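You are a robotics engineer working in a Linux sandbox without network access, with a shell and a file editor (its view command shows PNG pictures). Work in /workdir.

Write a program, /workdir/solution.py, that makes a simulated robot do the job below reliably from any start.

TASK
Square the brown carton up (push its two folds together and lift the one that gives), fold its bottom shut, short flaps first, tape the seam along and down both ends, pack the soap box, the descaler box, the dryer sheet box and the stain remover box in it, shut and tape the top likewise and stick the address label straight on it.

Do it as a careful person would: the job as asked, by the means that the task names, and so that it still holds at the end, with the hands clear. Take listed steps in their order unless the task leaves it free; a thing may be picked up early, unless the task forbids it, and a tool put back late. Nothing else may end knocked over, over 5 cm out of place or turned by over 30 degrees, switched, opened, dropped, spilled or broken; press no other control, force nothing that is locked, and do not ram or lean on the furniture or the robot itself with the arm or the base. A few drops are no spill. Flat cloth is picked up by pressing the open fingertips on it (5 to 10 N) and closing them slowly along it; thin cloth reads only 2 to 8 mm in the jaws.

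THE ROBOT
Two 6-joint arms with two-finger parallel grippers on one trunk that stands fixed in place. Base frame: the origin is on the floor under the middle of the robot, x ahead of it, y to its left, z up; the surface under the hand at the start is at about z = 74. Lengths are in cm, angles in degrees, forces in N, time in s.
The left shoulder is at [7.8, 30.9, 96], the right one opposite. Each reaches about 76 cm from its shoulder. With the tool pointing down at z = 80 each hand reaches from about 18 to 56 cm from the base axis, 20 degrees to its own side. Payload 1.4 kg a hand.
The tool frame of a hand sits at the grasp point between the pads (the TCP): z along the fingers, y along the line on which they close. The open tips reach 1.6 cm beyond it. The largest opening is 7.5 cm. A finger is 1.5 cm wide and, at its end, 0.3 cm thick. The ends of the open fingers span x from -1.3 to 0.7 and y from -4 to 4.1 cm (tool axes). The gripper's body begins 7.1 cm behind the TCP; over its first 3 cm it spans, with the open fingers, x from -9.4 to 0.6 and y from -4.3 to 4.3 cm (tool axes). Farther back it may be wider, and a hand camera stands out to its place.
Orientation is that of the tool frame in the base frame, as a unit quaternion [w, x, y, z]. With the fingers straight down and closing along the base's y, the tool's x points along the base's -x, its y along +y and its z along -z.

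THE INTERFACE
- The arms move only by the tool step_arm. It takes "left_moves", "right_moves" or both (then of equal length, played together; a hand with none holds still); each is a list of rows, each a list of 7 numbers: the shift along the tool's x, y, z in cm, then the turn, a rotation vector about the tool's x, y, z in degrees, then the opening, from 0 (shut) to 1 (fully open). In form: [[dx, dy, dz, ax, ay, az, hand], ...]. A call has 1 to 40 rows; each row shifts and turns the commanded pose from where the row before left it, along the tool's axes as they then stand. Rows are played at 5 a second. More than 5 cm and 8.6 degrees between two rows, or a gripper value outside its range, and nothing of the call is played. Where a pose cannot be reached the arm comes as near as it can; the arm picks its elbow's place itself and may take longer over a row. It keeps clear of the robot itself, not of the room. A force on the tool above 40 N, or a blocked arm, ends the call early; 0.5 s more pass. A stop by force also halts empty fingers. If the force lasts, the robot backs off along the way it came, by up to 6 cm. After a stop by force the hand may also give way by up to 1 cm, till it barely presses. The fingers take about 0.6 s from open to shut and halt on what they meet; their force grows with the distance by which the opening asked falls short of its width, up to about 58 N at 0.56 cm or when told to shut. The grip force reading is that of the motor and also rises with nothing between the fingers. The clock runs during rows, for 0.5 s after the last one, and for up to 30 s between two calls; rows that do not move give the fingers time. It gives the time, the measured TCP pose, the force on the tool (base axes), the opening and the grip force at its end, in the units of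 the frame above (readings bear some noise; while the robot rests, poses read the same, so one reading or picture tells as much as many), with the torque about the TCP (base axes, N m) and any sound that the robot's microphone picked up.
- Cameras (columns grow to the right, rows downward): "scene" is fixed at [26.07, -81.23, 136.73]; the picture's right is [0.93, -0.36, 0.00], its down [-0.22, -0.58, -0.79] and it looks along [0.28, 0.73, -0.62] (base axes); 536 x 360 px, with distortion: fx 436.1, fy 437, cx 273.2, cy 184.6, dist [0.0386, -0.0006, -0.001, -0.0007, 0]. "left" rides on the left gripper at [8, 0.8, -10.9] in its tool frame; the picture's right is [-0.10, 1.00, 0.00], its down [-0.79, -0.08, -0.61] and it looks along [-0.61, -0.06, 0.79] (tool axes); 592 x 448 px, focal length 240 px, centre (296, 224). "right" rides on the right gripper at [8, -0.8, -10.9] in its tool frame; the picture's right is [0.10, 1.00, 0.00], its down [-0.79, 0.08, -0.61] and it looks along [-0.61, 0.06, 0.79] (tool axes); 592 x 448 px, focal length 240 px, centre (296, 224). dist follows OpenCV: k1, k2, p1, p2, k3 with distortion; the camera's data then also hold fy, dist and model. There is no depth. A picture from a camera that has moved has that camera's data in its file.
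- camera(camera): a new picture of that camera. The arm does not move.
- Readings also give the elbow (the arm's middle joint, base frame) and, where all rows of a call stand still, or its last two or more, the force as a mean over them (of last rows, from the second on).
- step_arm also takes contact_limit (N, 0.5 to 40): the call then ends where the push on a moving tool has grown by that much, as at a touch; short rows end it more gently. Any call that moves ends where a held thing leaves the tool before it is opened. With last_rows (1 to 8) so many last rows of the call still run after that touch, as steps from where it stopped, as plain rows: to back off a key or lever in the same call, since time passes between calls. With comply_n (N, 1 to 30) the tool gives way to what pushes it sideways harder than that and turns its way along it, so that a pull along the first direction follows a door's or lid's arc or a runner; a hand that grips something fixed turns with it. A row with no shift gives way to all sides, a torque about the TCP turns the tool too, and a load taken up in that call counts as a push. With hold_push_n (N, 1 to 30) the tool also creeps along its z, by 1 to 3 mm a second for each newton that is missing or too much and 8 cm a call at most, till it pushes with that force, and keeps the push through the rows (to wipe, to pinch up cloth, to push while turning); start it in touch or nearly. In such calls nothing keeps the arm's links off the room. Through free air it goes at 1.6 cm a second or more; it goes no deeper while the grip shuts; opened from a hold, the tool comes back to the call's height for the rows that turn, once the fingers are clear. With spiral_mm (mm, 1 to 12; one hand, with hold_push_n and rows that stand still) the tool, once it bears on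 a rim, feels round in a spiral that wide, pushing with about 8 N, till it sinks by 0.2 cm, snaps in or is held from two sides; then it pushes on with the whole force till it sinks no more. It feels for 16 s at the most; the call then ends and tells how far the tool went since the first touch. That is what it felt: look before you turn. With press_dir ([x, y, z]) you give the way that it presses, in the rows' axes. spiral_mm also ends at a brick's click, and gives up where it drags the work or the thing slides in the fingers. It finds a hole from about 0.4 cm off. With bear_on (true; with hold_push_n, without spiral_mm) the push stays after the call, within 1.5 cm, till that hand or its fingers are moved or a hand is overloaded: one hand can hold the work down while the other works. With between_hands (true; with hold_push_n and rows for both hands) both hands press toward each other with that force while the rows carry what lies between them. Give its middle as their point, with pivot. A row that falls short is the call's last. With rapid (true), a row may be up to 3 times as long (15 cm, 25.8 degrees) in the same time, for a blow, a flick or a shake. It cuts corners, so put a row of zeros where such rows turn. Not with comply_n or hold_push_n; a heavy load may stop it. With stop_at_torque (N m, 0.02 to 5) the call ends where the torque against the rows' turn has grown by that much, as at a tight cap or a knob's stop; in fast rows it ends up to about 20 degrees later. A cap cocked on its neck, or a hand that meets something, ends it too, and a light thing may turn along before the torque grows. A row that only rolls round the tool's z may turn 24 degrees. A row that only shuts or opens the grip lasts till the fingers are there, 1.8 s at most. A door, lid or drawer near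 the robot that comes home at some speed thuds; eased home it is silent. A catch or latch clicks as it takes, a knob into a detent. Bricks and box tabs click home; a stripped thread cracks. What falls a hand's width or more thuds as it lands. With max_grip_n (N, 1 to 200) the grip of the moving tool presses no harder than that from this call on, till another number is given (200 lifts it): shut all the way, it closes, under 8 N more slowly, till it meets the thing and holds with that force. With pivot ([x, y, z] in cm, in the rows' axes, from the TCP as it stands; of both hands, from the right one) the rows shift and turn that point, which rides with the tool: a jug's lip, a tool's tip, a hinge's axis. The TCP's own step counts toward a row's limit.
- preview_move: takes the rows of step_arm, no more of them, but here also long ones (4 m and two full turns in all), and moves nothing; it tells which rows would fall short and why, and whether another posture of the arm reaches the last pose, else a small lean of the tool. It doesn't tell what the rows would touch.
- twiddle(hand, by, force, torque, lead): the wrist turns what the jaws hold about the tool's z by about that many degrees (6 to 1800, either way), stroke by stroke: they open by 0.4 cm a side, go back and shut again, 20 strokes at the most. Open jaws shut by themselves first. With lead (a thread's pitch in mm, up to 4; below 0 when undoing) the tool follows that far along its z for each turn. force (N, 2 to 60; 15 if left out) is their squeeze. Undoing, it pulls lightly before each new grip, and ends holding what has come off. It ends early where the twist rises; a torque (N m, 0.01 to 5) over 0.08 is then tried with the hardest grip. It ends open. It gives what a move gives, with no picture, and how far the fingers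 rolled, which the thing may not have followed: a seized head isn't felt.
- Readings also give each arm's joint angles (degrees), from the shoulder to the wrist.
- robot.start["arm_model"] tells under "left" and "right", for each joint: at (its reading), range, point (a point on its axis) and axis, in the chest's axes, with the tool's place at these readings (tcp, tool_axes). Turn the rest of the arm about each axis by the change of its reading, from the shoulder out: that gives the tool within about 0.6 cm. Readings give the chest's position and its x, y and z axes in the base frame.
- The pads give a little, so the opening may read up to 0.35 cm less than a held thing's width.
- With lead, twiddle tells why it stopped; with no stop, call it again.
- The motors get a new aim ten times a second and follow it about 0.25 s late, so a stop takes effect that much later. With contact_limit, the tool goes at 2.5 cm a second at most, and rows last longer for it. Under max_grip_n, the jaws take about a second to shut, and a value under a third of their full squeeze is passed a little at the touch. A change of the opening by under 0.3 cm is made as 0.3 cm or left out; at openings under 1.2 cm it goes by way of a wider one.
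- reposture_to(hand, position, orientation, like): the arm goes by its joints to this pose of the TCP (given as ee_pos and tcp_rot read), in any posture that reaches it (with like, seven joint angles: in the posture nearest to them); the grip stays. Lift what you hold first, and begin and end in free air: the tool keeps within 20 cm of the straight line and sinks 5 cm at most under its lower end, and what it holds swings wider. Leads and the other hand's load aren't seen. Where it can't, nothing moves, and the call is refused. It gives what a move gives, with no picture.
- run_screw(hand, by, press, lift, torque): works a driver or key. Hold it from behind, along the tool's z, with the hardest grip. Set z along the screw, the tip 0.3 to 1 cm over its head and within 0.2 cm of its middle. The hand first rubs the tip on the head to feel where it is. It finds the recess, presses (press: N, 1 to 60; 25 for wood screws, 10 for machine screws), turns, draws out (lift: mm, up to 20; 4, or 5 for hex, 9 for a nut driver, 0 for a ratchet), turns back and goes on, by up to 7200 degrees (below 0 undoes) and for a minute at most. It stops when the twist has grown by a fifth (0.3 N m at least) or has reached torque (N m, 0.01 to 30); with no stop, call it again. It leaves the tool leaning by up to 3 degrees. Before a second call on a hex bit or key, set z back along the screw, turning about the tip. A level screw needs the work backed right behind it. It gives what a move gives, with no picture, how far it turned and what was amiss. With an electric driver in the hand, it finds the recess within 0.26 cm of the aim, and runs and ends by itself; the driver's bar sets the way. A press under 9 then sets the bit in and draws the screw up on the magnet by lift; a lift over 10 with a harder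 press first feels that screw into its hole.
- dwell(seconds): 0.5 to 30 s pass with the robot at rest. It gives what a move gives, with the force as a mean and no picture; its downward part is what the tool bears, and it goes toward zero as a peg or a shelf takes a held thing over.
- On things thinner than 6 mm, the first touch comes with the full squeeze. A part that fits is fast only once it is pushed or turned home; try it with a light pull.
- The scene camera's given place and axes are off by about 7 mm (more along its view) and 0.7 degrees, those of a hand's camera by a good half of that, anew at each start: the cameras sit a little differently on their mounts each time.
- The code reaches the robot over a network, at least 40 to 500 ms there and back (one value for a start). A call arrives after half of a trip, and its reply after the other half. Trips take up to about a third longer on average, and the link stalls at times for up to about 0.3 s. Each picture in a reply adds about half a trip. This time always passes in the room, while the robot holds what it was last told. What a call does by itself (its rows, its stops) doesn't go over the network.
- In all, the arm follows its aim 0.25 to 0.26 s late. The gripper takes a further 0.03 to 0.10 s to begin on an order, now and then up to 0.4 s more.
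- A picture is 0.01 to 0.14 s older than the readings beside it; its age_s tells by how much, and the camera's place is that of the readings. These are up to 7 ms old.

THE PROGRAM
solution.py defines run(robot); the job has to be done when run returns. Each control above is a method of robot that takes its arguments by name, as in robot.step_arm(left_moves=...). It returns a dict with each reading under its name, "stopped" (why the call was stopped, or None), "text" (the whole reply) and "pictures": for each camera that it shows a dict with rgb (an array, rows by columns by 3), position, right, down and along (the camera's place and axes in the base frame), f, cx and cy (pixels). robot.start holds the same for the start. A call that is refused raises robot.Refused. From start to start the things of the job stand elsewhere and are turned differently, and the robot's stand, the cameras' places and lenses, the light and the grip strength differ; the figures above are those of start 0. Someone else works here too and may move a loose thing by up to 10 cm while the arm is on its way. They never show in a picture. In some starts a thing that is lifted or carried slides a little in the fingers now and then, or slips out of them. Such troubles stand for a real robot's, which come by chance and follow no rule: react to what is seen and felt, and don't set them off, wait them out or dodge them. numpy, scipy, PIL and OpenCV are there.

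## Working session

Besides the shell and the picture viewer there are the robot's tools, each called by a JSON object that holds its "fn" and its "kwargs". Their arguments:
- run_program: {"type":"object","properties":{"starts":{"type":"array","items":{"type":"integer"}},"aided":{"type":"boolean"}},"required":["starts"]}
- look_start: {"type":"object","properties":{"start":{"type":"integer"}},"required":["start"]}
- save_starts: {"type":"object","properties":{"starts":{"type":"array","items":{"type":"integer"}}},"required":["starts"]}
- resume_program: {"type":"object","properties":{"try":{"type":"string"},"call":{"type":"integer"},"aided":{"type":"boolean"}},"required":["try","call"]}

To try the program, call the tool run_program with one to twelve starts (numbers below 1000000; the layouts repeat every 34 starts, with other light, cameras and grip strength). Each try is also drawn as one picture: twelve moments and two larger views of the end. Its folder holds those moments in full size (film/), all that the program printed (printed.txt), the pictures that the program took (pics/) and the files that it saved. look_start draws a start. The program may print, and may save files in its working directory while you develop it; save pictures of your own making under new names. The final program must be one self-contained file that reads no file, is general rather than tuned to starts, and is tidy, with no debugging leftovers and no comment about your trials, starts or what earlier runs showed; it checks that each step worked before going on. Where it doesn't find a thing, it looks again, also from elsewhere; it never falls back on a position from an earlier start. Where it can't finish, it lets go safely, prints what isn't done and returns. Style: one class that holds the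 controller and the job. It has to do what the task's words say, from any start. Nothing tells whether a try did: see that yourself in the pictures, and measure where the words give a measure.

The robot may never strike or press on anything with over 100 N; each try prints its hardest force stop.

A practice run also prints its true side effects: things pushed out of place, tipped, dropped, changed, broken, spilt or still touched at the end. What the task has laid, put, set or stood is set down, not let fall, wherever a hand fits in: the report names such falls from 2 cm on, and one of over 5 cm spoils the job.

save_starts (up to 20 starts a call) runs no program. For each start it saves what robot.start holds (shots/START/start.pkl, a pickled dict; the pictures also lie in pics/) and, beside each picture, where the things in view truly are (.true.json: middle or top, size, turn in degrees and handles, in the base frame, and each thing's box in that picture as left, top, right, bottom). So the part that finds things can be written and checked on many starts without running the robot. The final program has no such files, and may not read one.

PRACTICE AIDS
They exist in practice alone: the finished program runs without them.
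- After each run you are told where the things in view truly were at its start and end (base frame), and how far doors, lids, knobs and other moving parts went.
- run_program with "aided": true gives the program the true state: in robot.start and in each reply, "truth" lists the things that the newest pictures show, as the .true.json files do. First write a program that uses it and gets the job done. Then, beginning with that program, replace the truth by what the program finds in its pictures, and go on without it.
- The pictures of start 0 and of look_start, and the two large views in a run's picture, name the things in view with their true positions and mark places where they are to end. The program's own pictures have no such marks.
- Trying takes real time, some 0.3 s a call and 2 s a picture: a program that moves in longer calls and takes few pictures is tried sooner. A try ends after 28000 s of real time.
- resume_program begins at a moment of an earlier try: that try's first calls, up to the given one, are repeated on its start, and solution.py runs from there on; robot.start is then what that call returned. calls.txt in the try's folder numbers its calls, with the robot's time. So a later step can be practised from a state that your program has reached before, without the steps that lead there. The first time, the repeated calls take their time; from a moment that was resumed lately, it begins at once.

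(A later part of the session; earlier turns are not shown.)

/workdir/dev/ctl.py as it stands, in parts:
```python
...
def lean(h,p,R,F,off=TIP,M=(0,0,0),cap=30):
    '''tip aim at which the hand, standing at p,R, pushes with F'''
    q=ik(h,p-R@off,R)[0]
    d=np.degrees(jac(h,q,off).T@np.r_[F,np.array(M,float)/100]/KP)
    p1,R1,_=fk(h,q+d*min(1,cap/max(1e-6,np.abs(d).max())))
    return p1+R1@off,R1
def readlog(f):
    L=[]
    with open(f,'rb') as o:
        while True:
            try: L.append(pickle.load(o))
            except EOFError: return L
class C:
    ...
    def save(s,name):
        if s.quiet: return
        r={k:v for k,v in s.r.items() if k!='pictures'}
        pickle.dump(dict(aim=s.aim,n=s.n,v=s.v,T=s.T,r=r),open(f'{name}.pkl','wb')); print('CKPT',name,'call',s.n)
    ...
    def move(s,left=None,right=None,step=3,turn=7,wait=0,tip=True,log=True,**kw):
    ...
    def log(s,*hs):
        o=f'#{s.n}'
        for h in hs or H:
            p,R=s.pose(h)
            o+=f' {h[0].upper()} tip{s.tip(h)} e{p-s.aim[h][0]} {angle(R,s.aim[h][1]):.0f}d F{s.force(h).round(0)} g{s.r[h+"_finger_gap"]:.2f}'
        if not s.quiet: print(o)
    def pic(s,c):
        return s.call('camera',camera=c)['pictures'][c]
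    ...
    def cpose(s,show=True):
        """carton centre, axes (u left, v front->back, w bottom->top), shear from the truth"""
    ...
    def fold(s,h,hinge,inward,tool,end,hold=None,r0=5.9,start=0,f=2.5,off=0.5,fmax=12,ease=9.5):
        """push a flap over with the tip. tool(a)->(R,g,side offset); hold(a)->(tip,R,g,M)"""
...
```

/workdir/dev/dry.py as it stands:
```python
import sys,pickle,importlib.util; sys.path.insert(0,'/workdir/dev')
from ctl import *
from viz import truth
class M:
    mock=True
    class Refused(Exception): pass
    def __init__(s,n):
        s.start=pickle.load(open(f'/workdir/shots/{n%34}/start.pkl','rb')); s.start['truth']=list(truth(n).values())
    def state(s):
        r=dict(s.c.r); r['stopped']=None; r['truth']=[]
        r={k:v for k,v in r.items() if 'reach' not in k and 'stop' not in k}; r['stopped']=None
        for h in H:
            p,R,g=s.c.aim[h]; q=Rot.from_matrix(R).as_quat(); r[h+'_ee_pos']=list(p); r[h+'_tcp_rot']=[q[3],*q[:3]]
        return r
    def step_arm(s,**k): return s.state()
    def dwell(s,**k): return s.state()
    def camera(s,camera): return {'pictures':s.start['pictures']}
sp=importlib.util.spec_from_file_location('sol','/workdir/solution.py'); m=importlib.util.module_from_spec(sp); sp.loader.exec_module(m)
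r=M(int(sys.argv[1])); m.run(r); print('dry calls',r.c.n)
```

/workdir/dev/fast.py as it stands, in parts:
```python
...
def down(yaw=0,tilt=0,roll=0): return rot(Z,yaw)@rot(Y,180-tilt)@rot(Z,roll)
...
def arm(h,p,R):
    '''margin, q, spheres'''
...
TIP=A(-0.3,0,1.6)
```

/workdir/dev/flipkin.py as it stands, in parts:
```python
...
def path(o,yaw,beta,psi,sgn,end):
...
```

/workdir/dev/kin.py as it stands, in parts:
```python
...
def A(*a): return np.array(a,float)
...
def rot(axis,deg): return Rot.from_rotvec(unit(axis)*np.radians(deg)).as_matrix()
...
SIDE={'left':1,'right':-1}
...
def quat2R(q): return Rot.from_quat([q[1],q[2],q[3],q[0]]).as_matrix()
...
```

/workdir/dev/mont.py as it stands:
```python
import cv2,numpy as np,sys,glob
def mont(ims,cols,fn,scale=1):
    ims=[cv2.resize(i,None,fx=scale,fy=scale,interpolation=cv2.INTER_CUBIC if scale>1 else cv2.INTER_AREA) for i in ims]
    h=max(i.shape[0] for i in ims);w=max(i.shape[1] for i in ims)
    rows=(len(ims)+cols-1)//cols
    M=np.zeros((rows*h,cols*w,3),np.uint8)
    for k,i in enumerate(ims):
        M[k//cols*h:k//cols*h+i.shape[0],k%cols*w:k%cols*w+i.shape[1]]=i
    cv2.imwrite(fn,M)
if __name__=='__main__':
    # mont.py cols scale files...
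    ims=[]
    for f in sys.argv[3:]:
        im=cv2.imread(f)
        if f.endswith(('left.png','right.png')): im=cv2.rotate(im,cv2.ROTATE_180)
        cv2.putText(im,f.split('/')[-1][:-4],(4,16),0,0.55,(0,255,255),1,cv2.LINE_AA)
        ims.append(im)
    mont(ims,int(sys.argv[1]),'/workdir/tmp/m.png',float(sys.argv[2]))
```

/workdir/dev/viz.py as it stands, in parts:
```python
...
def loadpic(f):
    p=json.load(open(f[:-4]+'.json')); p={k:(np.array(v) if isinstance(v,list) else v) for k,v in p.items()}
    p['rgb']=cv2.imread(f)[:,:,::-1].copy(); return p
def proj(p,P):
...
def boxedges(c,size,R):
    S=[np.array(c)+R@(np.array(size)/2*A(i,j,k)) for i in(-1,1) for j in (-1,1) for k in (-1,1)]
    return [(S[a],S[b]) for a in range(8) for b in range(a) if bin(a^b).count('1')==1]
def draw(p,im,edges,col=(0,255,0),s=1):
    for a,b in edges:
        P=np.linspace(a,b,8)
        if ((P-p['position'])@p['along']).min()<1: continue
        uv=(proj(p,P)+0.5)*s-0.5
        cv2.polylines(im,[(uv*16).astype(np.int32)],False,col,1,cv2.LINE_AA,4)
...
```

```bash
cd /workdir; sed -n 14,48p runs/044_start3/printed.txt
```

```text
#74 t54 a52 r5.9 s5.5 eo0.2 f7.9  C[ 39.4 -15.7  86.6] y89 uz0 w-90 sh-6 bB:-3 fB:-3 lB:46
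#75 t70 a62 r5.9 s5.5 eo0.2 f9.4  C[ 39.3 -15.9  86.6] y90 uz0 w-90 sh-5 bB:-3 fB:-3 lB:57
#76 t80 a76 r5.8 s5.3 eo0.4 f10.4  C[ 39.1 -16.2  86.6] y89 uz0 w-90 sh-3 bB:-4 lB:77
  ease  C[ 39.1 -16.2  86.6] y89 uz0 w-90 sh-3 bB:-4 lB:68
#78 t94 a89 r5.9 s3.7 eo0.4 f9.4  C[ 39.  -16.2  86.6] y90 uz0 w-90 sh-2 bB:-4 lB:94
#79 t107 a126 r6.1 s-0.7 eo0.5 f5.5  C[ 40.  -15.8  86.6] y88 uz0 w-90 sh-3 bB:-3 lB:131
#80 L tip[40.7 -0.8 98.3] e[0.4 0.1 0. ] 0d F[ 2. -1.  0.] g0.00 R tip[ 47.5 -21.   94.9] e[ 0.1  0.  -0.2] 0d F[ 0. -1. -0.] g0.29
  C[ 40.  -15.9  86.7] y88 uz-0 w-90 sh-2 lB:69
#81 L tip[47.8 -9.1 96. ] e[-0.   0.5  0.3] 0d F[-2.  1. -0.] g4.49
#82 L tip[47.9 -9.1 96. ] e[0.  0.5 0.4] 0d F[0. 1. 0.] g0.27 R tip[ 47.4 -21.   94.9] e[-0.   0.  -0.2] 0d F[ 1.  0. -1.] g3.79
  C[ 40.6 -16.1  86.7] y90 uz0 w-90 sh-3 lB:69
#83 R tip[ 43.  -27.8  97.2] e[ 0.1 -0.  -0. ] 0d F[ 2. -1.  1.] g0.00
  C[ 40.2 -16.2  86.7] y89 uz0 w-90 sh-3 lB:69
CKPT a call 83
#84 t10 a9 r6.0 s-3.3 eo0.3 f2.7  C[ 40.3 -16.3  86.6] y89 uz0 w-90 sh-3 lB:69 rB:12
#85 t19 a13 r5.9 s-3.3 eo0.2 f3.9  C[ 40.4 -16.3  86.7] y89 uz0 w-90 sh-3 lB:69 rB:16
#86 t23 a22 r5.9 s-3.1 eo0.1 f4.2  C[ 40.4 -16.3  86.7] y88 uz0 w-90 sh-3 lB:69 rB:23
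#87 t32 a30 r5.8 s-3.1 eo0.1 f4.6  C[ 40.4 -16.3  86.6] y88 uz0 w-90 sh-3 lB:69 rB:31
#88 t40 a39 r5.7 s-3.1 eo0.1 f4.8  C[ 40.4 -16.3  86.6] y88 uz-0 w-90 sh-2 lB:69 rB:39
#89 t57 a51 r5.8 s-2.9 eo0.2 f6.0  C[ 40.2 -16.2  86.6] y88 uz-0 w-90 sh-3 lB:69 rB:50
#90 t69 a67 r6.2 s-0.8 eo0.2 f6.4  C[ 40.1 -16.2  86.6] y88 uz-0 w-90 sh-3 lB:69 rB:67
#91 t85 a85 r5.9 s1.4 eo0.2 f6.5  C[ 39.9 -16.3  86.6] y87 uz-0 w-90 sh-2 lB:69 rB:87
#92 t103 a100 r5.4 s1.8 eo0.2 f7.1  C[ 39.8 -16.3  86.6] y87 uz-0 w-90 sh-3 fB:-5 lB:69 rB:103
#93 L tip[46.3 -9.5 95.7] e[-0.1 -0.7  2.9] 5d F[ 1. -0.  5.] g0.28
  C[ 39.5 -16.3  86.6] y87 uz-0 w-90 sh-3 bB:14 fB:-5 ft:5 lB:69 rB:104
#94 R tip[ 39.4 -10.1  94.4] e[3.2 1.4 5.3] 12d F[-2. -6. 17.] g0.00
  C[ 39.9 -16.2  86.7] y88 uz-0 w-90 sh-2 bB:15 lB:71 rB:87
#95 L tip[43.3 -9.7 96. ] e[-1.  -1.   4.3] 10d F[-1.  2. 14.] g1.48
  C[ 37.4 -16.6  86.6] y91 uz-0 w-87 sh-3 bB:18 ft:18 lB:73 lt:-3 rB:88
#96 L tip[ 42.7 -10.6  97.7] e[-0.7 -1.8  7.2] 12d F[-4.  3. 18.] g2.67 R tip[ 37.6 -12.9 100.8] e[-0.   0.1 -0.5] 0d F[-1.  0. -3.] g0.00
  C[ 38.8 -18.3  87.8] y97 uz-3 w-80 sh-3 bB:21 lB:74 lt:-10 rB:88
CKPT b call 96
#97 R tip[ 30.7 -17.9  99.2] e[0.6 0.8 1.3] 4d F[0. 1. 3.] g0.00
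#98 t10 a45 r10.4 s2.9 eo5.5 f0.0  C[ 36.2 -19.7  88.3] y89 uz-3 w-74 sh-3 bB:26 lB:78 lt:-14 rB:88
#99 t63 a41 r2.6 s-2.0 eo2.3 f4.5  C[ 52.1 -15.5  86.5] y94 uz2 w-27 sh1 bB:-10 lB:69 rB:56
```

```bash
cd /workdir; ls runs/044_start3/film; grep -n "" runs/044_start3/calls.txt | sed -n 92,98p | cut -c1-100; python dev/mont.py 3 1.15 $(ls runs/044_start3/film/*.png | sed -n '6,11p')
```

```text
00_129s.png
01_136s.png
02_144s.png
03_152s.png
04_161s.png
05_170s.png
06_170s.png
07_180s.png
08_191s.png
09_202s.png
10_204s.png
11_204s.png
92:92 181.3 s step_arm
93:93 182.9 s step_arm
94:94 186.3 s step_arm
95:95 188.7 s step_arm
96:96 191.2 s step_arm
97:97 192.8 s step_arm
98:98 194.6 s step_arm
```

View /workdir/tmp/m.png

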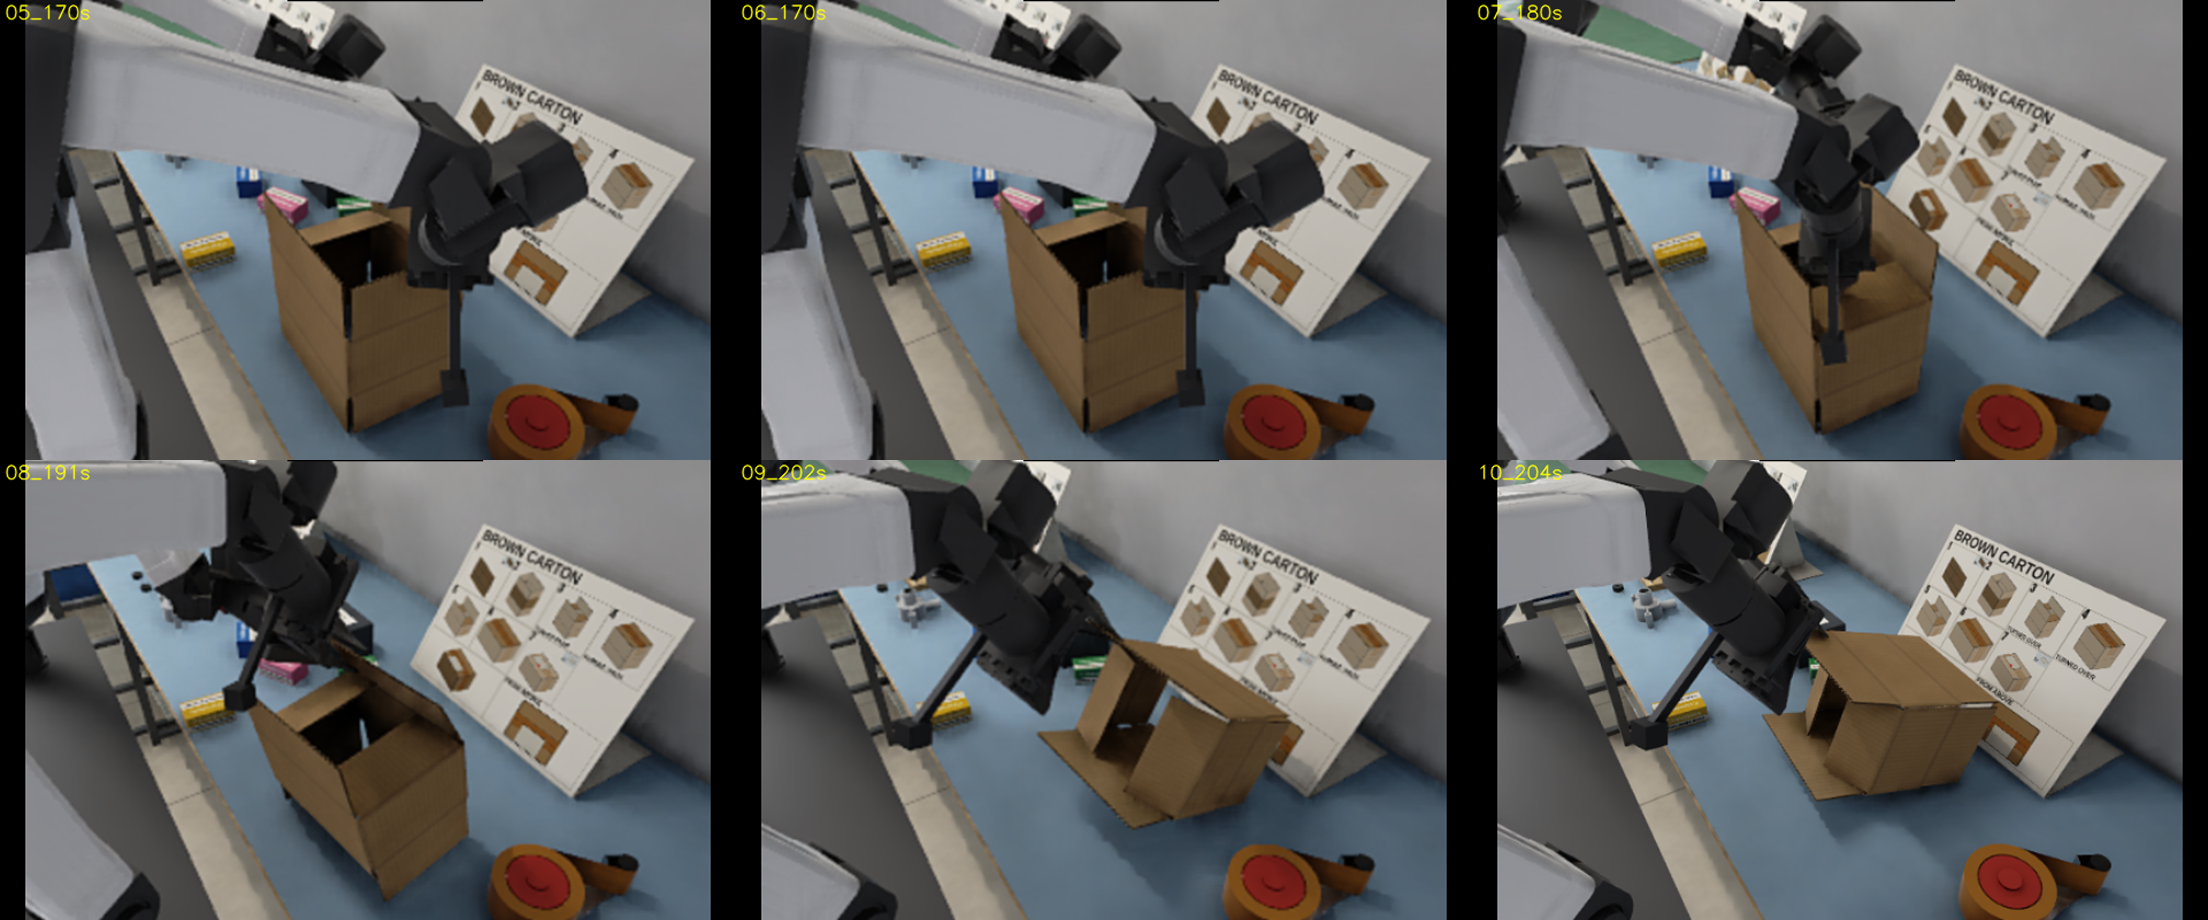

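```bash
cd /workdir
cat dev/viz.py; ls runs/044_start3/pics runs/036*/pics runs/035*/pics | head -40
```

```text
import sys; sys.path.insert(0,'/workdir/dev')
from kin import *
import cv2,json,pickle
from mont import mont
def loadpic(f):
    p=json.load(open(f[:-4]+'.json')); p={k:(np.array(v) if isinstance(v,list) else v) for k,v in p.items()}
    p['rgb']=cv2.imread(f)[:,:,::-1].copy(); return p
def proj(p,P):
    P=np.atleast_2d(P)-p['position']
    x,y,z=P@p['right'],P@p['down'],P@p['along']
    z=np.maximum(z,0.5)
    x=x/z;y=y/z
    if 'dist' in p:
        k1,k2,p1,p2,k3=p['dist']; r2=x*x+y*y; f=1+k1*r2+k2*r2*r2
        x,y=x*f+2*p1*x*y+p2*(r2+2*x*x),y*f+p1*(r2+2*y*y)+2*p2*x*y
    return np.stack([p['f']*x+p['cx'],p.get('fy',p['f'])*y+p['cy']],1)
def backz(p,uv,z):
    uv=np.atleast_2d(uv).astype(float)
    d=(uv[:,0:1]-p['cx'])/p['f']*p['right']+(uv[:,1:2]-p['cy'])/p.get('fy',p['f'])*p['down']+p['along']
    return p['position']+d*((z-p['position'][2])/d[:,2:3])
def truth(s):
    T={}
    for c in ['scene','right','left']:
        for t in json.load(open(f'/workdir/shots/{s%34}/pics/000_{c}.true.json'))['things']: T[t['name']]=t
    return T
def boxedges(c,size,R):
    S=[np.array(c)+R@(np.array(size)/2*A(i,j,k)) for i in(-1,1) for j in (-1,1) for k in (-1,1)]
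    return [(S[a],S[b]) for a in range(8) for b in range(a) if bin(a^b).count('1')==1]
def draw(p,im,edges,col=(0,255,0),s=1):
    for a,b in edges:
        P=np.linspace(a,b,8)
        if ((P-p['position'])@p['along']).min()<1: continue
        uv=(proj(p,P)+0.5)*s-0.5
        cv2.polylines(im,[(uv*16).astype(np.int32)],False,col,1,cv2.LINE_AA,4)
def truthedges(T):
    E=[]
    for n,t in T.items():
        if n.endswith(('box','label')): E+=boxedges(t['centre'],t['size'],rot(Z,t['yaw']))
    t=T['brown carton inside'];R=rot(Z,t['yaw']);c=A(*t['top'][:2],74.6)+R@A(7.5,4.45,0)
    E+=boxedges(c,(36,24.8,1.1),R)
    return E
if __name__=='__main__':
    ims=[]
    for s in [0,1,2,3,4,5,6,7,9]:
        p=loadpic(f'/workdir/shots/{s}/pics/000_right.png'); im=p['rgb'][:,:,::-1].copy()
        draw(p,im,truthedges(truth(s))); ims.append(im[60:330])
    mont(ims,3,'/workdir/tmp/m.png',0.9)
runs/035_start3/pics:
159_scene.json
159_scene.png
160_left.json
160_left.png
162_scene.json
162_scene.png
165_scene.json
165_scene.png
169_scene.json
169_scene.png
170_left.json
170_left.png

runs/036_start3/pics:
161_left.json
161_left.png
170_left.json
170_left.png
173_scene.json
173_scene.png
174_left.json
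174_left.png
176_scene.json
176_scene.png
178_left.json
178_left.png
181_scene.json
181_scene.png
182_left.json
182_left.png

runs/044_start3/pics:
137_scene.json
137_scene.png
```

```bash
cd /workdir; cat > tmp/hm.py <<'E'
import sys; sys.path.insert(0,'/workdir/dev')
from viz import *
from ctl import readlog
def model(h,g):
    s=SIDE[h]; E=boxedges((-4.4,0,-8.6),(10,8.6,3),np.eye(3))+boxedges((8.6,0.8*s,-11.7),(2.6,2.6,2.6),rot(Y,-37.6))+boxedges((-4.4,0,-14),(6,6,8),np.eye(3))
    E.append((A(-1.4,0,-16),A(8.6,0.8*s,-11.7)))
    for k in(-1,1): E+=[(A(0.5,k*g/2,1.6),A(-1.5,k*g/2,-7.1)),(A(-1.1,k*g/2,1.6),A(-7.3,k*g/2,-7.1))]
    return E
ims=[]
r=readlog('runs/044_start3/log.pkl')[-1][2]
for p,r in [(loadpic('runs/044_start3/pics/137_scene.png'),r)]+[(loadpic(f'shots/{s}/pics/000_scene.png'),pickle.load(open(f'shots/{s}/start.pkl','rb'))) for s in (0,5,18)]:
    S=4; im=cv2.resize(cv2.convertScaleAbs(((p['rgb'][:,:,::-1]/255.)**0.55*255)),None,fx=S,fy=S,interpolation=cv2.INTER_CUBIC)
    h='right'; t=A(*r[h+'_ee_pos']); R=quat2R(r[h+'_tcp_rot'])
    draw(p,im,[(t+R@a,t+R@b) for a,b in model(h,r[h+'_finger_gap'])],s=S)
    c=(proj(p,t+R@A(0,0,-7))[0]*S).astype(int); im=cv2.copyMakeBorder(im,400,400,400,400,0)
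    ims.append(im[c[1]:c[1]+800,c[0]:c[0]+800])
mont(ims,4,'tmp/m.png',0.62)
E
python tmp/hm.py
```

```text
(no output)
```

View /workdir/tmp/m.png

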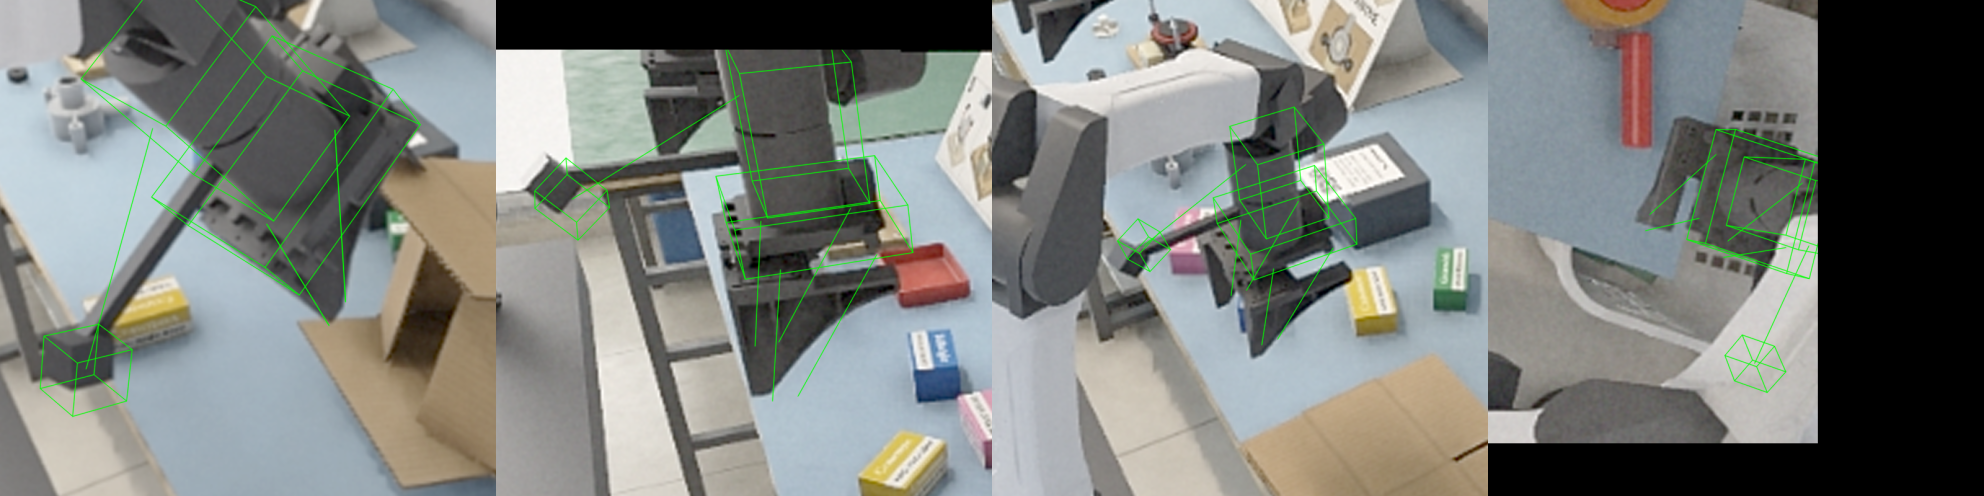

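```bash
cd /workdir
cat > dev/hand.py <<'E'
import sys; sys.path.insert(0,'/workdir/dev')
from fast import *
def seg(a,b,n): return np.linspace(a,b,n)
def cloud(h,g=0):
    s=SIDE[h]; P={}; w=g*3.75
    f=[]
    for k in(-1,1):
        for x0,x1,z,t in((0.6,-1.2,0.5,0.5),(0.6,-2.3,-1.5,1.0),(0.6,-4,-4,1.8),(0.6,-9,-6.3,2.6)):
            f+=[seg((x0,k*min(4.3,w+t),z),(x1,k*min(4.3,w+t),z),6)]
    P['finger']=np.vstack(f)
    P['body']=np.array([(x,y,z) for x in np.linspace(-9.4,0.6,11) for y in np.linspace(-4.3,4.3,9) for z in(-7.1,-8.6,-10.1)])
    P['motor']=np.array([(-4.4+3*math.cos(a),3*math.sin(a),z) for a in np.arange(0,6.2,0.5) for z in np.arange(-11,-20,-1.5)])
    P['stick']=np.array([(x,0.8*s+dy,-11.6+dz) for x in np.arange(-1,8,0.7) for dy in(-.6,.6) for dz in(-.6,.6)])
    P['cam']=np.array([A(8.6,0.8*s,-11.7)+rot(Y,-37.6)@A(i,j,k)*1.3 for i in(-1,0,1) for j in(-1,0,1) for k in(-1,0,1)])
    return P
def plates(l=0,r=0,far=0,near=0):
    '''carton frame: x left, y toward robot, z=0 at the short hinges'''
    o={}
    for n,a,c,inw,half,z in(('l',l,10.65,-X,7.2,0),('r',r,10.65,X,7.2,0),('far',far,7.55,Y,10.3,0.35),('near',near,7.55,-Y,10.3,0.35)):
        d=inw*math.sin(math.radians(a))+Z*math.cos(math.radians(a)); sd=np.cross(Z,inw)
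        o[n]=(-inw*c+Z*z+d*3.7,np.column_stack([d,sd,np.cross(d,sd)]),A(3.7,half,0.18))
        o[n+'W']=(-inw*c+Z*(z-5),np.column_stack([Z,sd,np.cross(Z,sd)]),A(5,half+0.3,0.18))
    return o
def clear(h,tip,R,g,PL,lim=1.5):
    out=[]
    for n,P in cloud(h,g).items():
        W=tip-R@TIP+P@R.T
        for m,(c,Q,hs) in PL.items():
            d=np.abs((W-c)@Q)-hs; d=(np.linalg.norm(np.maximum(d,0),axis=1)+np.minimum(d.max(1),0)).min()
            if d<lim: out.append(f'{n}-{m} {d:.1f}')
    return out
def hands(a,b):
    from scipy.spatial import cKDTree
    W=[t-R@TIP+np.vstack(list(cloud(h,g).values()))@R.T for h,(t,R,g) in(('left',a),('right',b))]
    return cKDTree(W[0]).query(W[1])[0].min()
E
cat > tmp/k5.py <<'E'
import sys; sys.path.insert(0,'/workdir/dev')
from hand import *
def pinch(b,x=6.5): Q=rot(X,-b); return A(0,-7.5,0.35)+Q@A(x,-0.15,4.0),Q@down(180,69),0
G=rot(Z,90)
def m(h,t,R,o=A(40,-16,91.3)): return arm(h,o+G@(t-R@TIP),G@R)[0]
print('old',clear('right',A(5.3,2.5,3),down(-60,40),0,plates(70,87,15)))
for v,yaw,tilt in[(2.5,0,30),(2,-10,30),(1.5,-12,35),(1,-15,30),(2,-10,25),(2,-10,20)]:
    R=down(yaw,tilt); t=A(5,v,-0.3)
    print(v,yaw,tilt,'m%.0f'%m('right',t,R),clear('right',t,R,0,plates(93,87,15)),clear('right',t,R,0,plates(93,87,47)),'hands %.1f %.1f'%(hands(pinch(15),(t,R,0)),hands(pinch(47),(t,R,0))))
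for b in(0,15,47,66): print(b,clear('left',*pinch(b),plates(88,88,b)))
for a in(0,30,60,88):
  for u in(-3,-5):
    R=down(-75,np.interp(a,(30,80),(50,35))); t=A(u,7.5-5.9*math.sin(math.radians(a))+0.5*math.cos(math.radians(a)),0.35+5.9*math.cos(math.radians(a))+0.5*math.sin(math.radians(a)))
    b=np.interp(a,(35,65),(66,42)); print(a,u,'m%.0f'%m('right',t,R),clear('right',t,R,0,plates(88,88,b,a)),clear('left',*pinch(b),{'n':plates(88,88,b,a)['near']}),'%.1f'%hands(pinch(b),(t,R,0)))
E
python tmp/k5.py
```

```text
old ['finger-l 0.7', 'finger-near 0.3', 'body-near 1.3']
2.5 0 30 m37 ['finger-l 0.4', 'body-near 0.6'] ['finger-l 0.4', 'body-far 1.3', 'body-near 0.6'] hands 3.0 2.4
2 -10 30 m43 ['finger-l 0.4', 'body-near 0.2'] ['finger-l 0.4', 'body-near 0.2'] hands 3.5 2.4
1.5 -12 35 m49 ['finger-l 0.3', 'body-near 0.3'] ['finger-l 0.3', 'body-far 1.1', 'body-near 0.3'] hands 4.3 3.2
1 -15 30 m45 ['finger-l 0.4', 'body-near 0.8'] ['finger-l 0.4', 'body-far 1.3', 'body-near 0.8'] hands 3.3 2.0
2 -10 25 m39 ['finger-l 0.5', 'body-near 0.4'] ['finger-l 0.5', 'body-near 0.4'] hands 2.7 1.5
2 -10 20 m35 ['finger-l 0.6', 'body-near 0.5'] ['finger-l 0.6', 'body-near 0.5'] hands 1.7 0.5
0 ['finger-far 0.2']
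15 ['finger-far 0.2']
47 ['finger-far 0.2', 'body-near 1.2']
66 ['finger-l 1.1', 'finger-far 0.2', 'finger-near 0.5', 'body-near 1.1']
0 -3 m35 ['finger-near 0.4'] ['finger-n 0.5', 'body-n 1.1'] 13.8
0 -5 m34 ['finger-near 0.4'] ['finger-n 0.5', 'body-n 1.1'] 15.6
30 -3 m37 ['finger-near 1.1'] ['finger-n 1.1'] 12.7
30 -5 m36 ['finger-near 1.1'] ['finger-n 1.1'] 14.4
60 -3 m45 ['finger-near 1.1'] [] 10.0
60 -5 m44 ['finger-near 1.1'] [] 11.9
88 -3 m49 ['finger-r 1.0', 'finger-near 0.7'] [] 9.0
88 -5 m48 ['finger-r 1.1', 'finger-near 0.7'] [] 11.0
```

```bash
cd /workdir; cat > solution.py <<'E'
import sys; sys.path.insert(0,'/workdir/dev')
from ctl import *
O=np.zeros(3)
def run(robot):
    c=C(robot,'/workdir/runs/044_start3/a.pkl')
    G=rot(Z,89); o=A(40.2,-16.2,91.3)
    P=lambda x,y,z:o+G@A(x,y,z); U,V=G[:,0],G[:,1]
    def pinch(b,x=6.5): Q=G@rot(X,-b); return P(0,-7.5,0.35)+Q@A(x,-0.15,4.0),Q@down(180,69)
    if not c.fold('right',P(-10.65,0,0),U,lambda a:(G@down(np.interp(a,(40,80),(-30,-8)),np.interp(a,(25,70),(50,36))),0,np.interp(a,(40,90),(-3,0.6))),112,lambda a:pinch(0)+(0,O)): return
    def roll(b,M): return (*lean('left',*pinch(b),-Z*4,M=-U*M),0)
    c.move(left=roll(15,30),step=1,turn=4,wait=1); c.cpose()
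    RP=G@down(-8,36)
    def press(x,z,F=0): return (*lean('right',P(x,0.6,z),RP,A(0,0,-F)),0)
    c.move(right=[press(-5.5,3.5),press(5.0,3.5),press(5.0,-0.5,6)],step=2,wait=1); c.cpose()
    c.move(left=roll(47,45),step=1,turn=4,wait=1); c.cpose()
    c.move(right=[press(5.0,3),(P(0,2,9),G@down(-30,40))],step=2); c.cpose()
    RN=lambda a:G@down(-75,np.interp(a,(30,80),(50,35)))
    c.move(left=roll(64,42),right=[(P(-2,10,10),RN(0)),(P(-3,9,6.5),RN(0))],turn=4); c.cpose(); c.save('b')
    def held(a): b=np.interp(a,(35,65),(64,42)); return pinch(b)+(0,-U*30*(b-35)/31)
    if not c.fold('right',P(-3,7.5,0.35),-V,lambda a:(RN(a),0,0),88,held,f=4,ease=20): return
    c.move(right=[(P(-3,2,2),RN(90)),(P(-3,5,6),RN(90)),(P(-3,8,9),RN(90))],left=pinch(36)); c.cpose()
    c.move(left=(None,None,0.4),wait=2); c.move(left=pinch(36,14)+(0.4,)); c.cpose(); c.pic('scene'); c.save('c')
E
python dev/dry.py 3
```

```text
dry calls 106
```

{"fn": "resume_program", "kwargs": {"try": "044_start3", "call": 83, "aided": true}}

```text
start 3: the program ran to its end; ended at 209 s after 26 calls; force stops 0; side effects: none; picture: runs/045_start3/film.png
truly, at the start (base frame, cm): brown carton middle [42.4, -1.5, 74.2], turned -90.0 degrees; soap box middle [29.6, 16.2, 75.6], turned 169.0 degrees; brown carton inside top [37.9, -1.5, 81.8], turned -90.0 degrees; descaler box middle [44.7, 35.2, 76.1], turned 68.0 degrees; dryer sheet box middle [46.5, 22.9, 75.8], turned 116.0 degrees; stain remover box middle [57.9, 13.4, 75.8], turned -13.0 degrees; address label middle [56.9, 25.5, 81.5], turned -90.0 degrees; brown carton back bottom flap middle [33.5, -16.5, 75.1], turned to 0.0 degrees (shut 90.0, open 0.0); brown carton front bottom flap middle [33.5,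 -1.5, 74.2], turned to 0.0 degrees (shut 90.0, open 0.0); brown carton left bottom flap middle [33.9, 1.5, 74.8], turned to 0.0 degrees (shut 90.0, open 0.0); brown carton right bottom flap middle [33.9, -19.5, 74.4], turned to -0.0 degrees (shut 90.0, open 0.0); brown carton back wall middle [42.4, -16.5, 75.1], turned to 178.0 degrees (shut 90.0, open 0.0); brown carton left wall middle [42.4, 1.5, 74.8], turned to 2.0 degrees (shut 90.0, open 0.0); brown carton right wall middle [42.4, -19.5, 74.4], turned to 2.0 degrees (shut 90.0, open 0.0); brown carton back top flap middle [51.3, -16.5, 75.1], turned to 0.0 degrees (shut 90.0, open 0.0); brown carton front top flap middle [51.3, -1.5, 74.2], turned to 0.0 degrees (shut 90.0, open 0.0)
truly, at the end (base frame, cm): brown carton middle [33.3, -17.0, 86.6], turned -89.0 degrees; soap box middle [29.4, 17.0, 75.6], turned 176.0 degrees; descaler box middle [44.7, 35.2, 76.1], turned 68.0 degrees; dryer sheet box middle [46.5, 22.9, 75.8], turned 116.0 degrees; stain remover box middle [58.2, 14.2, 75.8], turned -23.0 degrees; address label middle [56.9, 25.5, 81.5], turned -90.0 degrees; brown carton front bottom flap middle [36.0, -17.0, 94.5], turned to 44.1 degrees (shut 90.0, open 0.0); brown carton left wall middle [40.9, -6.2, 86.6], turned to 90.3 degrees (shut 90.0, open 0.0); brown carton left bottom flap middle [41.0, -10.0, 91.6], turned to 86.0 degrees (shut 90.0, open 0.0); brown carton right bottom flap middle [41.1, -23.8, 91.5], turned to 86.7 degrees (shut 90.0, open 0.0); brown carton back bottom flap middle [46.4, -16.8, 94.8], turned to 36.4 degrees (shut 90.0, open 0.0); brown carton left top flap middle [40.9, -6.3, 78.2], turned to 1.3 degrees (shut 90.0, open 0.0); brown carton back wall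 middle [48.7, -16.8, 86.6], turned to 89.7 degrees (shut 90.0, open 0.0); brown carton right wall middle [41.2, -27.6, 86.6], turned to 90.3 degrees (shut 90.0, open 0.0); brown carton back top flap middle [48.6, -16.8, 77.8], turned to 1.5 degrees (shut 90.0, open 0.0); brown carton front top flap middle [33.4, -17.0, 77.8], turned to 0.2 degrees (shut 90.0, open 0.0)
truly, parts that move: brown carton back bottom flap turns from 90 (shut) to 0 (open) degrees: 0 at the start, -4.4 to 65.5 on the way, 36.4 at the end; brown carton front bottom flap turns from 90 (shut) to 0 (open) degrees: 0 at the start, -3.3 to 90.3 on the way, 44.1 at the end; brown carton left bottom flap turns from 90 (shut) to 0 (open) degrees: 0 at the start, 0 to 130.6 on the way, 86 at the end; brown carton right bottom flap turns from 90 (shut) to 0 (open) degrees: -0 at the start, -0 to 122 on the way, 86.7 at the end; brown carton back wall turns from 90 (shut) to 0 (open) degrees: 178 at the start, 87.4 to 178 on the way, 89.7 at the end; brown carton left wall turns from 90 (shut) to 0 (open) degrees: 2 at the start, 2 to 92.6 on the way, 90.3 at the end; brown carton right wall turns from 90 (shut) to 0 (open) degrees: 2 at the start, 2 to 92.6 on the way, 90.3 at the end; brown carton back top flap turns from 90 (shut) to 0 (open) degrees: 0 at the start, -1.9 to 2.7 on the way, 1.5 at the end
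f4.3  C[ 40.6 -16.5  86.7] y89 uz0 w-90 sh-3 lB:69 rB:22
#87 t31 a30 r5.8 s-3.0 eo0.1 f4.5  C[ 40.6 -16.5  86.7] y89 uz0 w-90 sh-3 lB:69 rB:30
#88 t48 a47 r5.7 s-3.0 eo0.1 f4.8  C[ 40.6 -16.5  86.6] y89 uz0 w-90 sh-3 lB:69 rB:46
#89 t65 a56 r5.7 s-2.8 eo0.1 f6.6  C[ 40.5 -16.5  86.6] y89 uz-0 w-90 sh-3 lB:69 rB:54
#90 t74 a71 r5.8 s-1.7 eo0.2 f7.2  C[ 40.4 -16.5  86.6] y88 uz0 w-90 sh-3 lB:69 rB:71
#91 t89 a95 r5.8 s0.7 eo0.2 f6.0  C[ 40.2 -16.6  86.6] y88 uz-0 w-90 sh-2 lB:69 rB:98
#92 t112 a123 r6.0 s3.0 eo0.3 f3.7  C[ 40.5 -17.4  86.6] y88 uz-0 w-90 sh2 lB:69 rB:121
#93 L tip[ 46.9 -10.2  95.8] e[ 0.2 -1.1  2.9] 4d F[ 2. -4.  3.] g0.28
  C[ 40.4 -17.6  86.8] y91 uz-1 w-90 sh-3 bB:15 ft:4 lB:70 rB:122
#94 R tip[ 39.3 -11.7  89.9] e[1.  0.6 1. ] 3d F[-0.  0.  3.] g0.00
  C[ 40.3 -17.5  86.7] y90 uz-0 w-90 sh-1 bB:15 ft:3 lB:111 rB:85
#95 L tip[45.2 -9.7 94.8] e[ 0.7 -0.7  3.2] 4d F[ 1. -1.  4.] g0.28
  C[ 40.4 -17.2  86.7] y89 uz0 w-90 sh3 bB:45 fB:-3 lB:111 rB:84
#96 R tip[ 38.3 -15.8 100.4] e[0.1 0.3 0.1] 1d F[2. 1. 1.] g0.00
  C[ 40.5 -17.2  86.6] y89 uz0 w-90 sh2 bB:46 lB:105 rB:84
#97 L tip[44.5 -9.6 93.8] e[ 0.8 -0.5  3.4] 6d F[ 0. -0.  3.] g0.27 R tip[ 31.4 -19.1  98.1] e[ 0.2 -0.1  0.3] 0d F[0. 1. 2.] g0.00
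  C[ 40.4 -17.   86.6] y89 uz0 w-90 sh2 bB:64 lB:89 rB:87
CKPT b call 97
#98 t10 a13 r6.0 s0.0 eo0.2 f3.3  C[ 40.2 -17.   86.6] y89 uz0 w-90 sh2 bB:65 fB:10 lB:89 rB:87
#99 t23 a17 r4.7 s-0.5 eo0.4 f4.6  C[ 40.9 -16.8  86.6] y90 uz0 w-90 sh2 bB:65 fB:11 lB:89 rB:87
#100 t27 a22 r5.2 s0.0 eo0.4 f5.7  C[ 41.  -16.8  86.6] y90 uz0 w-90 sh2 bB:65 fB:15 lB:89 rB:87
#101 t32 a27 r5.3 s-0.0 eo0.3 f6.6  C[ 41.1 -16.9  86.6] y91 uz0 w-90 sh2 bB:66 fB:20 lB:89 rB:87
#102 t37 a35 r5.5 s-0.0 eo0.3 f7.0  C[ 41.1 -16.9  86.6] y91 uz0 w-90 sh2 bB:65 bt:3 fB:27 lB:89 rB:87
#103 t53 a57 r5.7 s0.2 eo0.0 f6.3  C[ 41.  -17.   86.6] y92 uz0 w-90 sh1 bB:53 fB:49 lB:88 rB:88
#104 t75 a76 r5.8 s0.2 eo0.2 f6.0  C[ 41.2 -17.   86.6] y92 uz0 w-90 sh0 bB:44 fB:74 lB:89 rB:89
#105 t88 a88 r5.6 s0.1 eo0.3 f6.0  C[ 41.2 -17.   86.6] y92 uz0 w-90 sh0 bB:44 fB:90 lB:90 rB:90
#106 L tip[46.  -9.5 95.4] e[0.4 0.3 0.4] 1d F[1. 0. 0.] g0.27 R tip[ 32.1 -19.  100. ] e[-0.   0.1 -0.2] 1d F[ 0. -1. -1.] g0.00
  C[ 41.  -16.9  86.7] y91 uz0 w-89 sh0 bB:37 fB:45 lB:86 rB:87
#107 L tip[45.9 -9.5 95.3] e[0.3 0.3 0.4] 1d F[-0.  1. -0.] g2.97
#108 L tip[45.7 -2.2 94.9] e[ 0.   0.1 -0.1] 0d F[ 2. -2. -1.] g2.97
  C[ 41.  -16.9  86.6] y91 uz0 w-90 sh0 bB:36 fB:44 lB:86 rB:87
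CKPT c call 109
```

```bash
cd /workdir; sed -n 7,22p runs/045_start3/printed.txt
```

```text
#90 t74 a71 r5.8 s-1.7 eo0.2 f7.2  C[ 40.4 -16.5  86.6] y88 uz0 w-90 sh-3 lB:69 rB:71
#91 t89 a95 r5.8 s0.7 eo0.2 f6.0  C[ 40.2 -16.6  86.6] y88 uz-0 w-90 sh-2 lB:69 rB:98
#92 t112 a123 r6.0 s3.0 eo0.3 f3.7  C[ 40.5 -17.4  86.6] y88 uz-0 w-90 sh2 lB:69 rB:121
#93 L tip[ 46.9 -10.2  95.8] e[ 0.2 -1.1  2.9] 4d F[ 2. -4.  3.] g0.28
  C[ 40.4 -17.6  86.8] y91 uz-1 w-90 sh-3 bB:15 ft:4 lB:70 rB:122
#94 R tip[ 39.3 -11.7  89.9] e[1.  0.6 1. ] 3d F[-0.  0.  3.] g0.00
  C[ 40.3 -17.5  86.7] y90 uz-0 w-90 sh-1 bB:15 ft:3 lB:111 rB:85
#95 L tip[45.2 -9.7 94.8] e[ 0.7 -0.7  3.2] 4d F[ 1. -1.  4.] g0.28
  C[ 40.4 -17.2  86.7] y89 uz0 w-90 sh3 bB:45 fB:-3 lB:111 rB:84
#96 R tip[ 38.3 -15.8 100.4] e[0.1 0.3 0.1] 1d F[2. 1. 1.] g0.00
  C[ 40.5 -17.2  86.6] y89 uz0 w-90 sh2 bB:46 lB:105 rB:84
#97 L tip[44.5 -9.6 93.8] e[ 0.8 -0.5  3.4] 6d F[ 0. -0.  3.] g0.27 R tip[ 31.4 -19.1  98.1] e[ 0.2 -0.1  0.3] 0d F[0. 1. 2.] g0.00
  C[ 40.4 -17.   86.6] y89 uz0 w-90 sh2 bB:64 lB:89 rB:87
CKPT b call 97
#98 t10 a13 r6.0 s0.0 eo0.2 f3.3  C[ 40.2 -17.   86.6] y89 uz0 w-90 sh2 bB:65 fB:10 lB:89 rB:87
#99 t23 a17 r4.7 s-0.5 eo0.4 f4.6  C[ 40.9 -16.8  86.6] y90 uz0 w-90 sh2 bB:65 fB:11 lB:89 rB:87
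```

```bash
cd /workdir
cp solution.py dev/exp_flaps.py; ls runs/036_start3 dev tmp | head -80; cat dev/tapekin.py | head -30; python - <<'E'
import pickle
d=pickle.load(open('runs/034_start3/b.pkl','rb')); print(d['T']['red tape gun'])
d=pickle.load(open('runs/045_start3/c.pkl','rb')); print(d['T'].get('red tape gun')); print(d['aim'])
E
```

```text
dev:
__pycache__
ctl.py
ctl0.py
dry.py
exp_flaps.py
fast.py
fitcol.py
flipkin.py
hand.py
kin.py
mont.py
tapekin.py
viz.py

runs/036_start3:
b.pkl
c.pkl
calls.txt
d.pkl
film
film.png
log.pkl
pics
printed.txt
solution.py

tmp:
err
hm.py
k1.py
k2.py
k3.py
k4.py
k5.py
lay.py
m.png
scene0.png
scene1.png
scene2.png
import sys; sys.path.insert(0,'/workdir/dev')
from ctl import *
from viz import truth
import itertools
def grasp(t,rev):
    # tool axes in gun frame; t: tool z tilted toward the head
    R=down(0,t)
    return R@rot(Z,180) if rev else R
def gunR(yaw,lean):
    # travel direction at yaw (deg, base), handle leaning forward
    u=rot(Z,yaw)@X; xg=-(u*np.sin(np.radians(lean))+Z*np.cos(np.radians(lean)))
    yg=-(u*np.cos(np.radians(lean))-Z*np.sin(np.radians(lean)))
    return np.column_stack([xg,yg,np.cross(xg,yg)])
if __name__=='__main__':
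  G=[truth(s).get('red tape gun') for s in range(34)]; G=[g for g in G if g]
  print(len(G),np.array([g['handles'][0][:2]+[g['yaw']] for g in G]).T.round(0))
  for rev in (0,1):
    for t in (-20,0,20,35,50,65):
        Rg=grasp(t,rev); ms=[]
        for g in G:
            F=rot(Z,g['yaw']); p=A(*g['handles'][0])+F@A(3,0,-0.5)
            ms.append(ik('right',p,F@Rg)[1])
        res=[]
        for yaw in range(0,360,15):
          for x in (34,40,46):
            for y in (-24,-16,-8,0):
                m=99
                for top in (84.5,91.9):
                    for a,dz,lean in ((-12,-4,42),(-11,1.3,42),(11,1.3,42),(12,-6,42),(12,-6,20)):
                        Q=gunR(yaw,lean); r=A(x,y,top+dz)+rot(Z,yaw)@X*a
{'name': 'red tape gun', 'centre': [47.3, -41.0, 76.9], 'size': [30.7, 12.5, 5.8], 'yaw': 9.0, 'tilt': 0, 'foot_top_z': [74.0, 79.8], 'handles': [[38.3, -44.2, 76.9]], 'n': 114}
{'name': 'red tape gun', 'centre': [47.3, -41.1, 76.9], 'size': [30.7, 12.5, 5.8], 'yaw': 10.0, 'tilt': 0, 'foot_top_z': [74.0, 79.8], 'handles': [[38.4, -44.4, 76.9]], 'n': 55}
{'left': (array([45.56930829, -0.69010605, 95.21153225]), array([[ 0.55491561,  0.80889378,  0.19431809],
       [ 0.34873645, -0.01411929, -0.93711447],
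       [-0.75528243,  0.58778525, -0.28992576]]), 0.4), 'right': (array([ 31.01995328, -19.3413922 , 101.43857034]), array([[-0.79481973, -0.2419219 ,  0.55653876],
       [-0.19817082,  0.97029573,  0.1387607 ],
       [-0.57357644,  0.        , -0.81915204]]), 0.0)}
```

```bash
cd /workdir; cat runs/036_start3/solution.py; grep -n -i "gun" runs/034_start3/solution.py; cat tmp/k4.py; cat dev/dry.py
```

```text
import sys; sys.path.insert(0,'/workdir/dev')
from ctl import *
from tapekin import gunR
Rg=down(0,35); ROL=Rg.T@(A(23.5,-3.3,0)-A(3.2,-0.2,-1.9))+TIP; COM=Rg.T@(A(12,1,0)-A(3.2,-0.2,-1.9))+TIP
def run(robot):
    c=C(robot,'/workdir/runs/035_start3/a.pkl')
    o=A(43.3,-3.3,91.9); G=rot(Z,24); W=4.5
    P=lambda x,y,z:o+G@A(x,y,z)
    def gun(p,R,F=A(0,0,0),w=1):
        Fw=Z*W*w; a,Ra=lean('right',p,R,F+Fw,off=ROL,M=np.cross(R@(COM-ROL),Fw)); return a,Ra
    def rol(): p,R=c.pose('right'); return p+R@ROL
    def say():
        if c.quiet: return
        p,R=c.pose('right'); Q=G.T@R@Rg.T
        print('   roller',G.T@(rol()-o),'lean %.0f'%np.degrees(np.arctan2(Q[0,0],-Q[2,0])),'axis',Q[:,2]*57); c.cpose()
        for n,t in c.T.items():
            if 'tape' in n and 'gun' not in n: print(n,t)
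    RL=G@down(0,50); Q=lambda ln:gunR(204,ln)@Rg; n=-G@X
    c.move(left=lean('left',P(-7,0,0.3),RL,-Z*18))
    def go(*W,wait=1): c.move(right=[gun(P(u,0,z),Q(ln),n*f-Z*d) for u,z,ln,f,d in W],tip=ROL,step=0.7,wait=wait,log=False); say()
    go((12.1,-4.5,42,0,0),(12.1,-4.5,42,3,0),wait=2)
    go((12.1,-2,42,3,0)); go((12.1,0,42,3,0)); go((12.1,2.2,42,0,0)); go((9.5,2.2,42,0,0)); go((9.5,1.3,42,0,4)); c.pic('left')
    go((6,1.3,42,1,6)); go((2,1.3,42,1,6)); c.pic('scene'); c.pic('left'); c.save('b')
    c.move(left=[(P(-7,0,1),RL),(P(-9,2,4),RL),(P(-9,16,6),RL)],step=1.5); say(); c.pic('scene')
    c.joint(left=(P(-2,22,8),G@down(-80,55),1)); c.pic('left'); c.save('c')
    go((-3,1.3,42,1,6)); go((-8,1.3,42,1,6)); c.pic('scene'); c.pic('left'); c.save('d')
34:    t=c.T['red tape gun']; F=rot(Z,t['yaw']); og=A(*t['handles'][0])
37:    c.move(right=[(Pg(-1,0,4),F@down(0,35),1),(Pg(3.5,0,-2.0),F@down(0,35),1)],step=1.5); c.gun(); c.pic('right')
38:    c.move(right=(None,None,0),wait=4); c.gun(); c.save('b')
import sys,itertools; sys.path.insert(0,'/workdir/dev')
from fast import *
np.set_printoptions(precision=0,suppress=True,linewidth=200)
for zt in (91.3,84):
 for yaw in (70,80,90):
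  for x,y in ((36,-15),(36,-22),(44,-15),(44,-22)):
    G=rot(Z,yaw); o=A(x,y,zt); s=f'{zt} {yaw} {x} {y}:'
    for h,k in SIDE.items():
      for t in (30,42,55):
        R=G@down(90+90*k,t)
        m=min((arm(h,o+G@A(k*u,0,z)-R@TIP,R)[:2] for u,z in((13,5.5),(5,1),(6.5,-4.5),(8,9))),key=lambda a:a[0])
        s+=f' {h[0]}{t}:{m[0]:.0f}'+(str(m[1][3:]) if h=='right' and t==42 else '')
    print(s)
import sys,pickle,importlib.util; sys.path.insert(0,'/workdir/dev')
from ctl import *
from viz import truth
class M:
    mock=True
    class Refused(Exception): pass
    def __init__(s,n):
        s.start=pickle.load(open(f'/workdir/shots/{n%34}/start.pkl','rb')); s.start['truth']=list(truth(n).values())
    def state(s):
        r=dict(s.c.r); r['stopped']=None; r['truth']=[]
        r={k:v for k,v in r.items() if 'reach' not in k and 'stop' not in k}; r['stopped']=None
        for h in H:
            p,R,g=s.c.aim[h]; q=Rot.from_matrix(R).as_quat(); r[h+'_ee_pos']=list(p); r[h+'_tcp_rot']=[q[3],*q[:3]]
        return r
    def step_arm(s,**k): return s.state()
    def dwell(s,**k): return s.state()
    def camera(s,camera): return {'pictures':s.start['pictures']}
sp=importlib.util.spec_from_file_location('sol','/workdir/solution.py'); m=importlib.util.module_from_spec(sp); sp.loader.exec_module(m)
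r=M(int(sys.argv[1])); m.run(r); print('dry calls',r.c.n)
```

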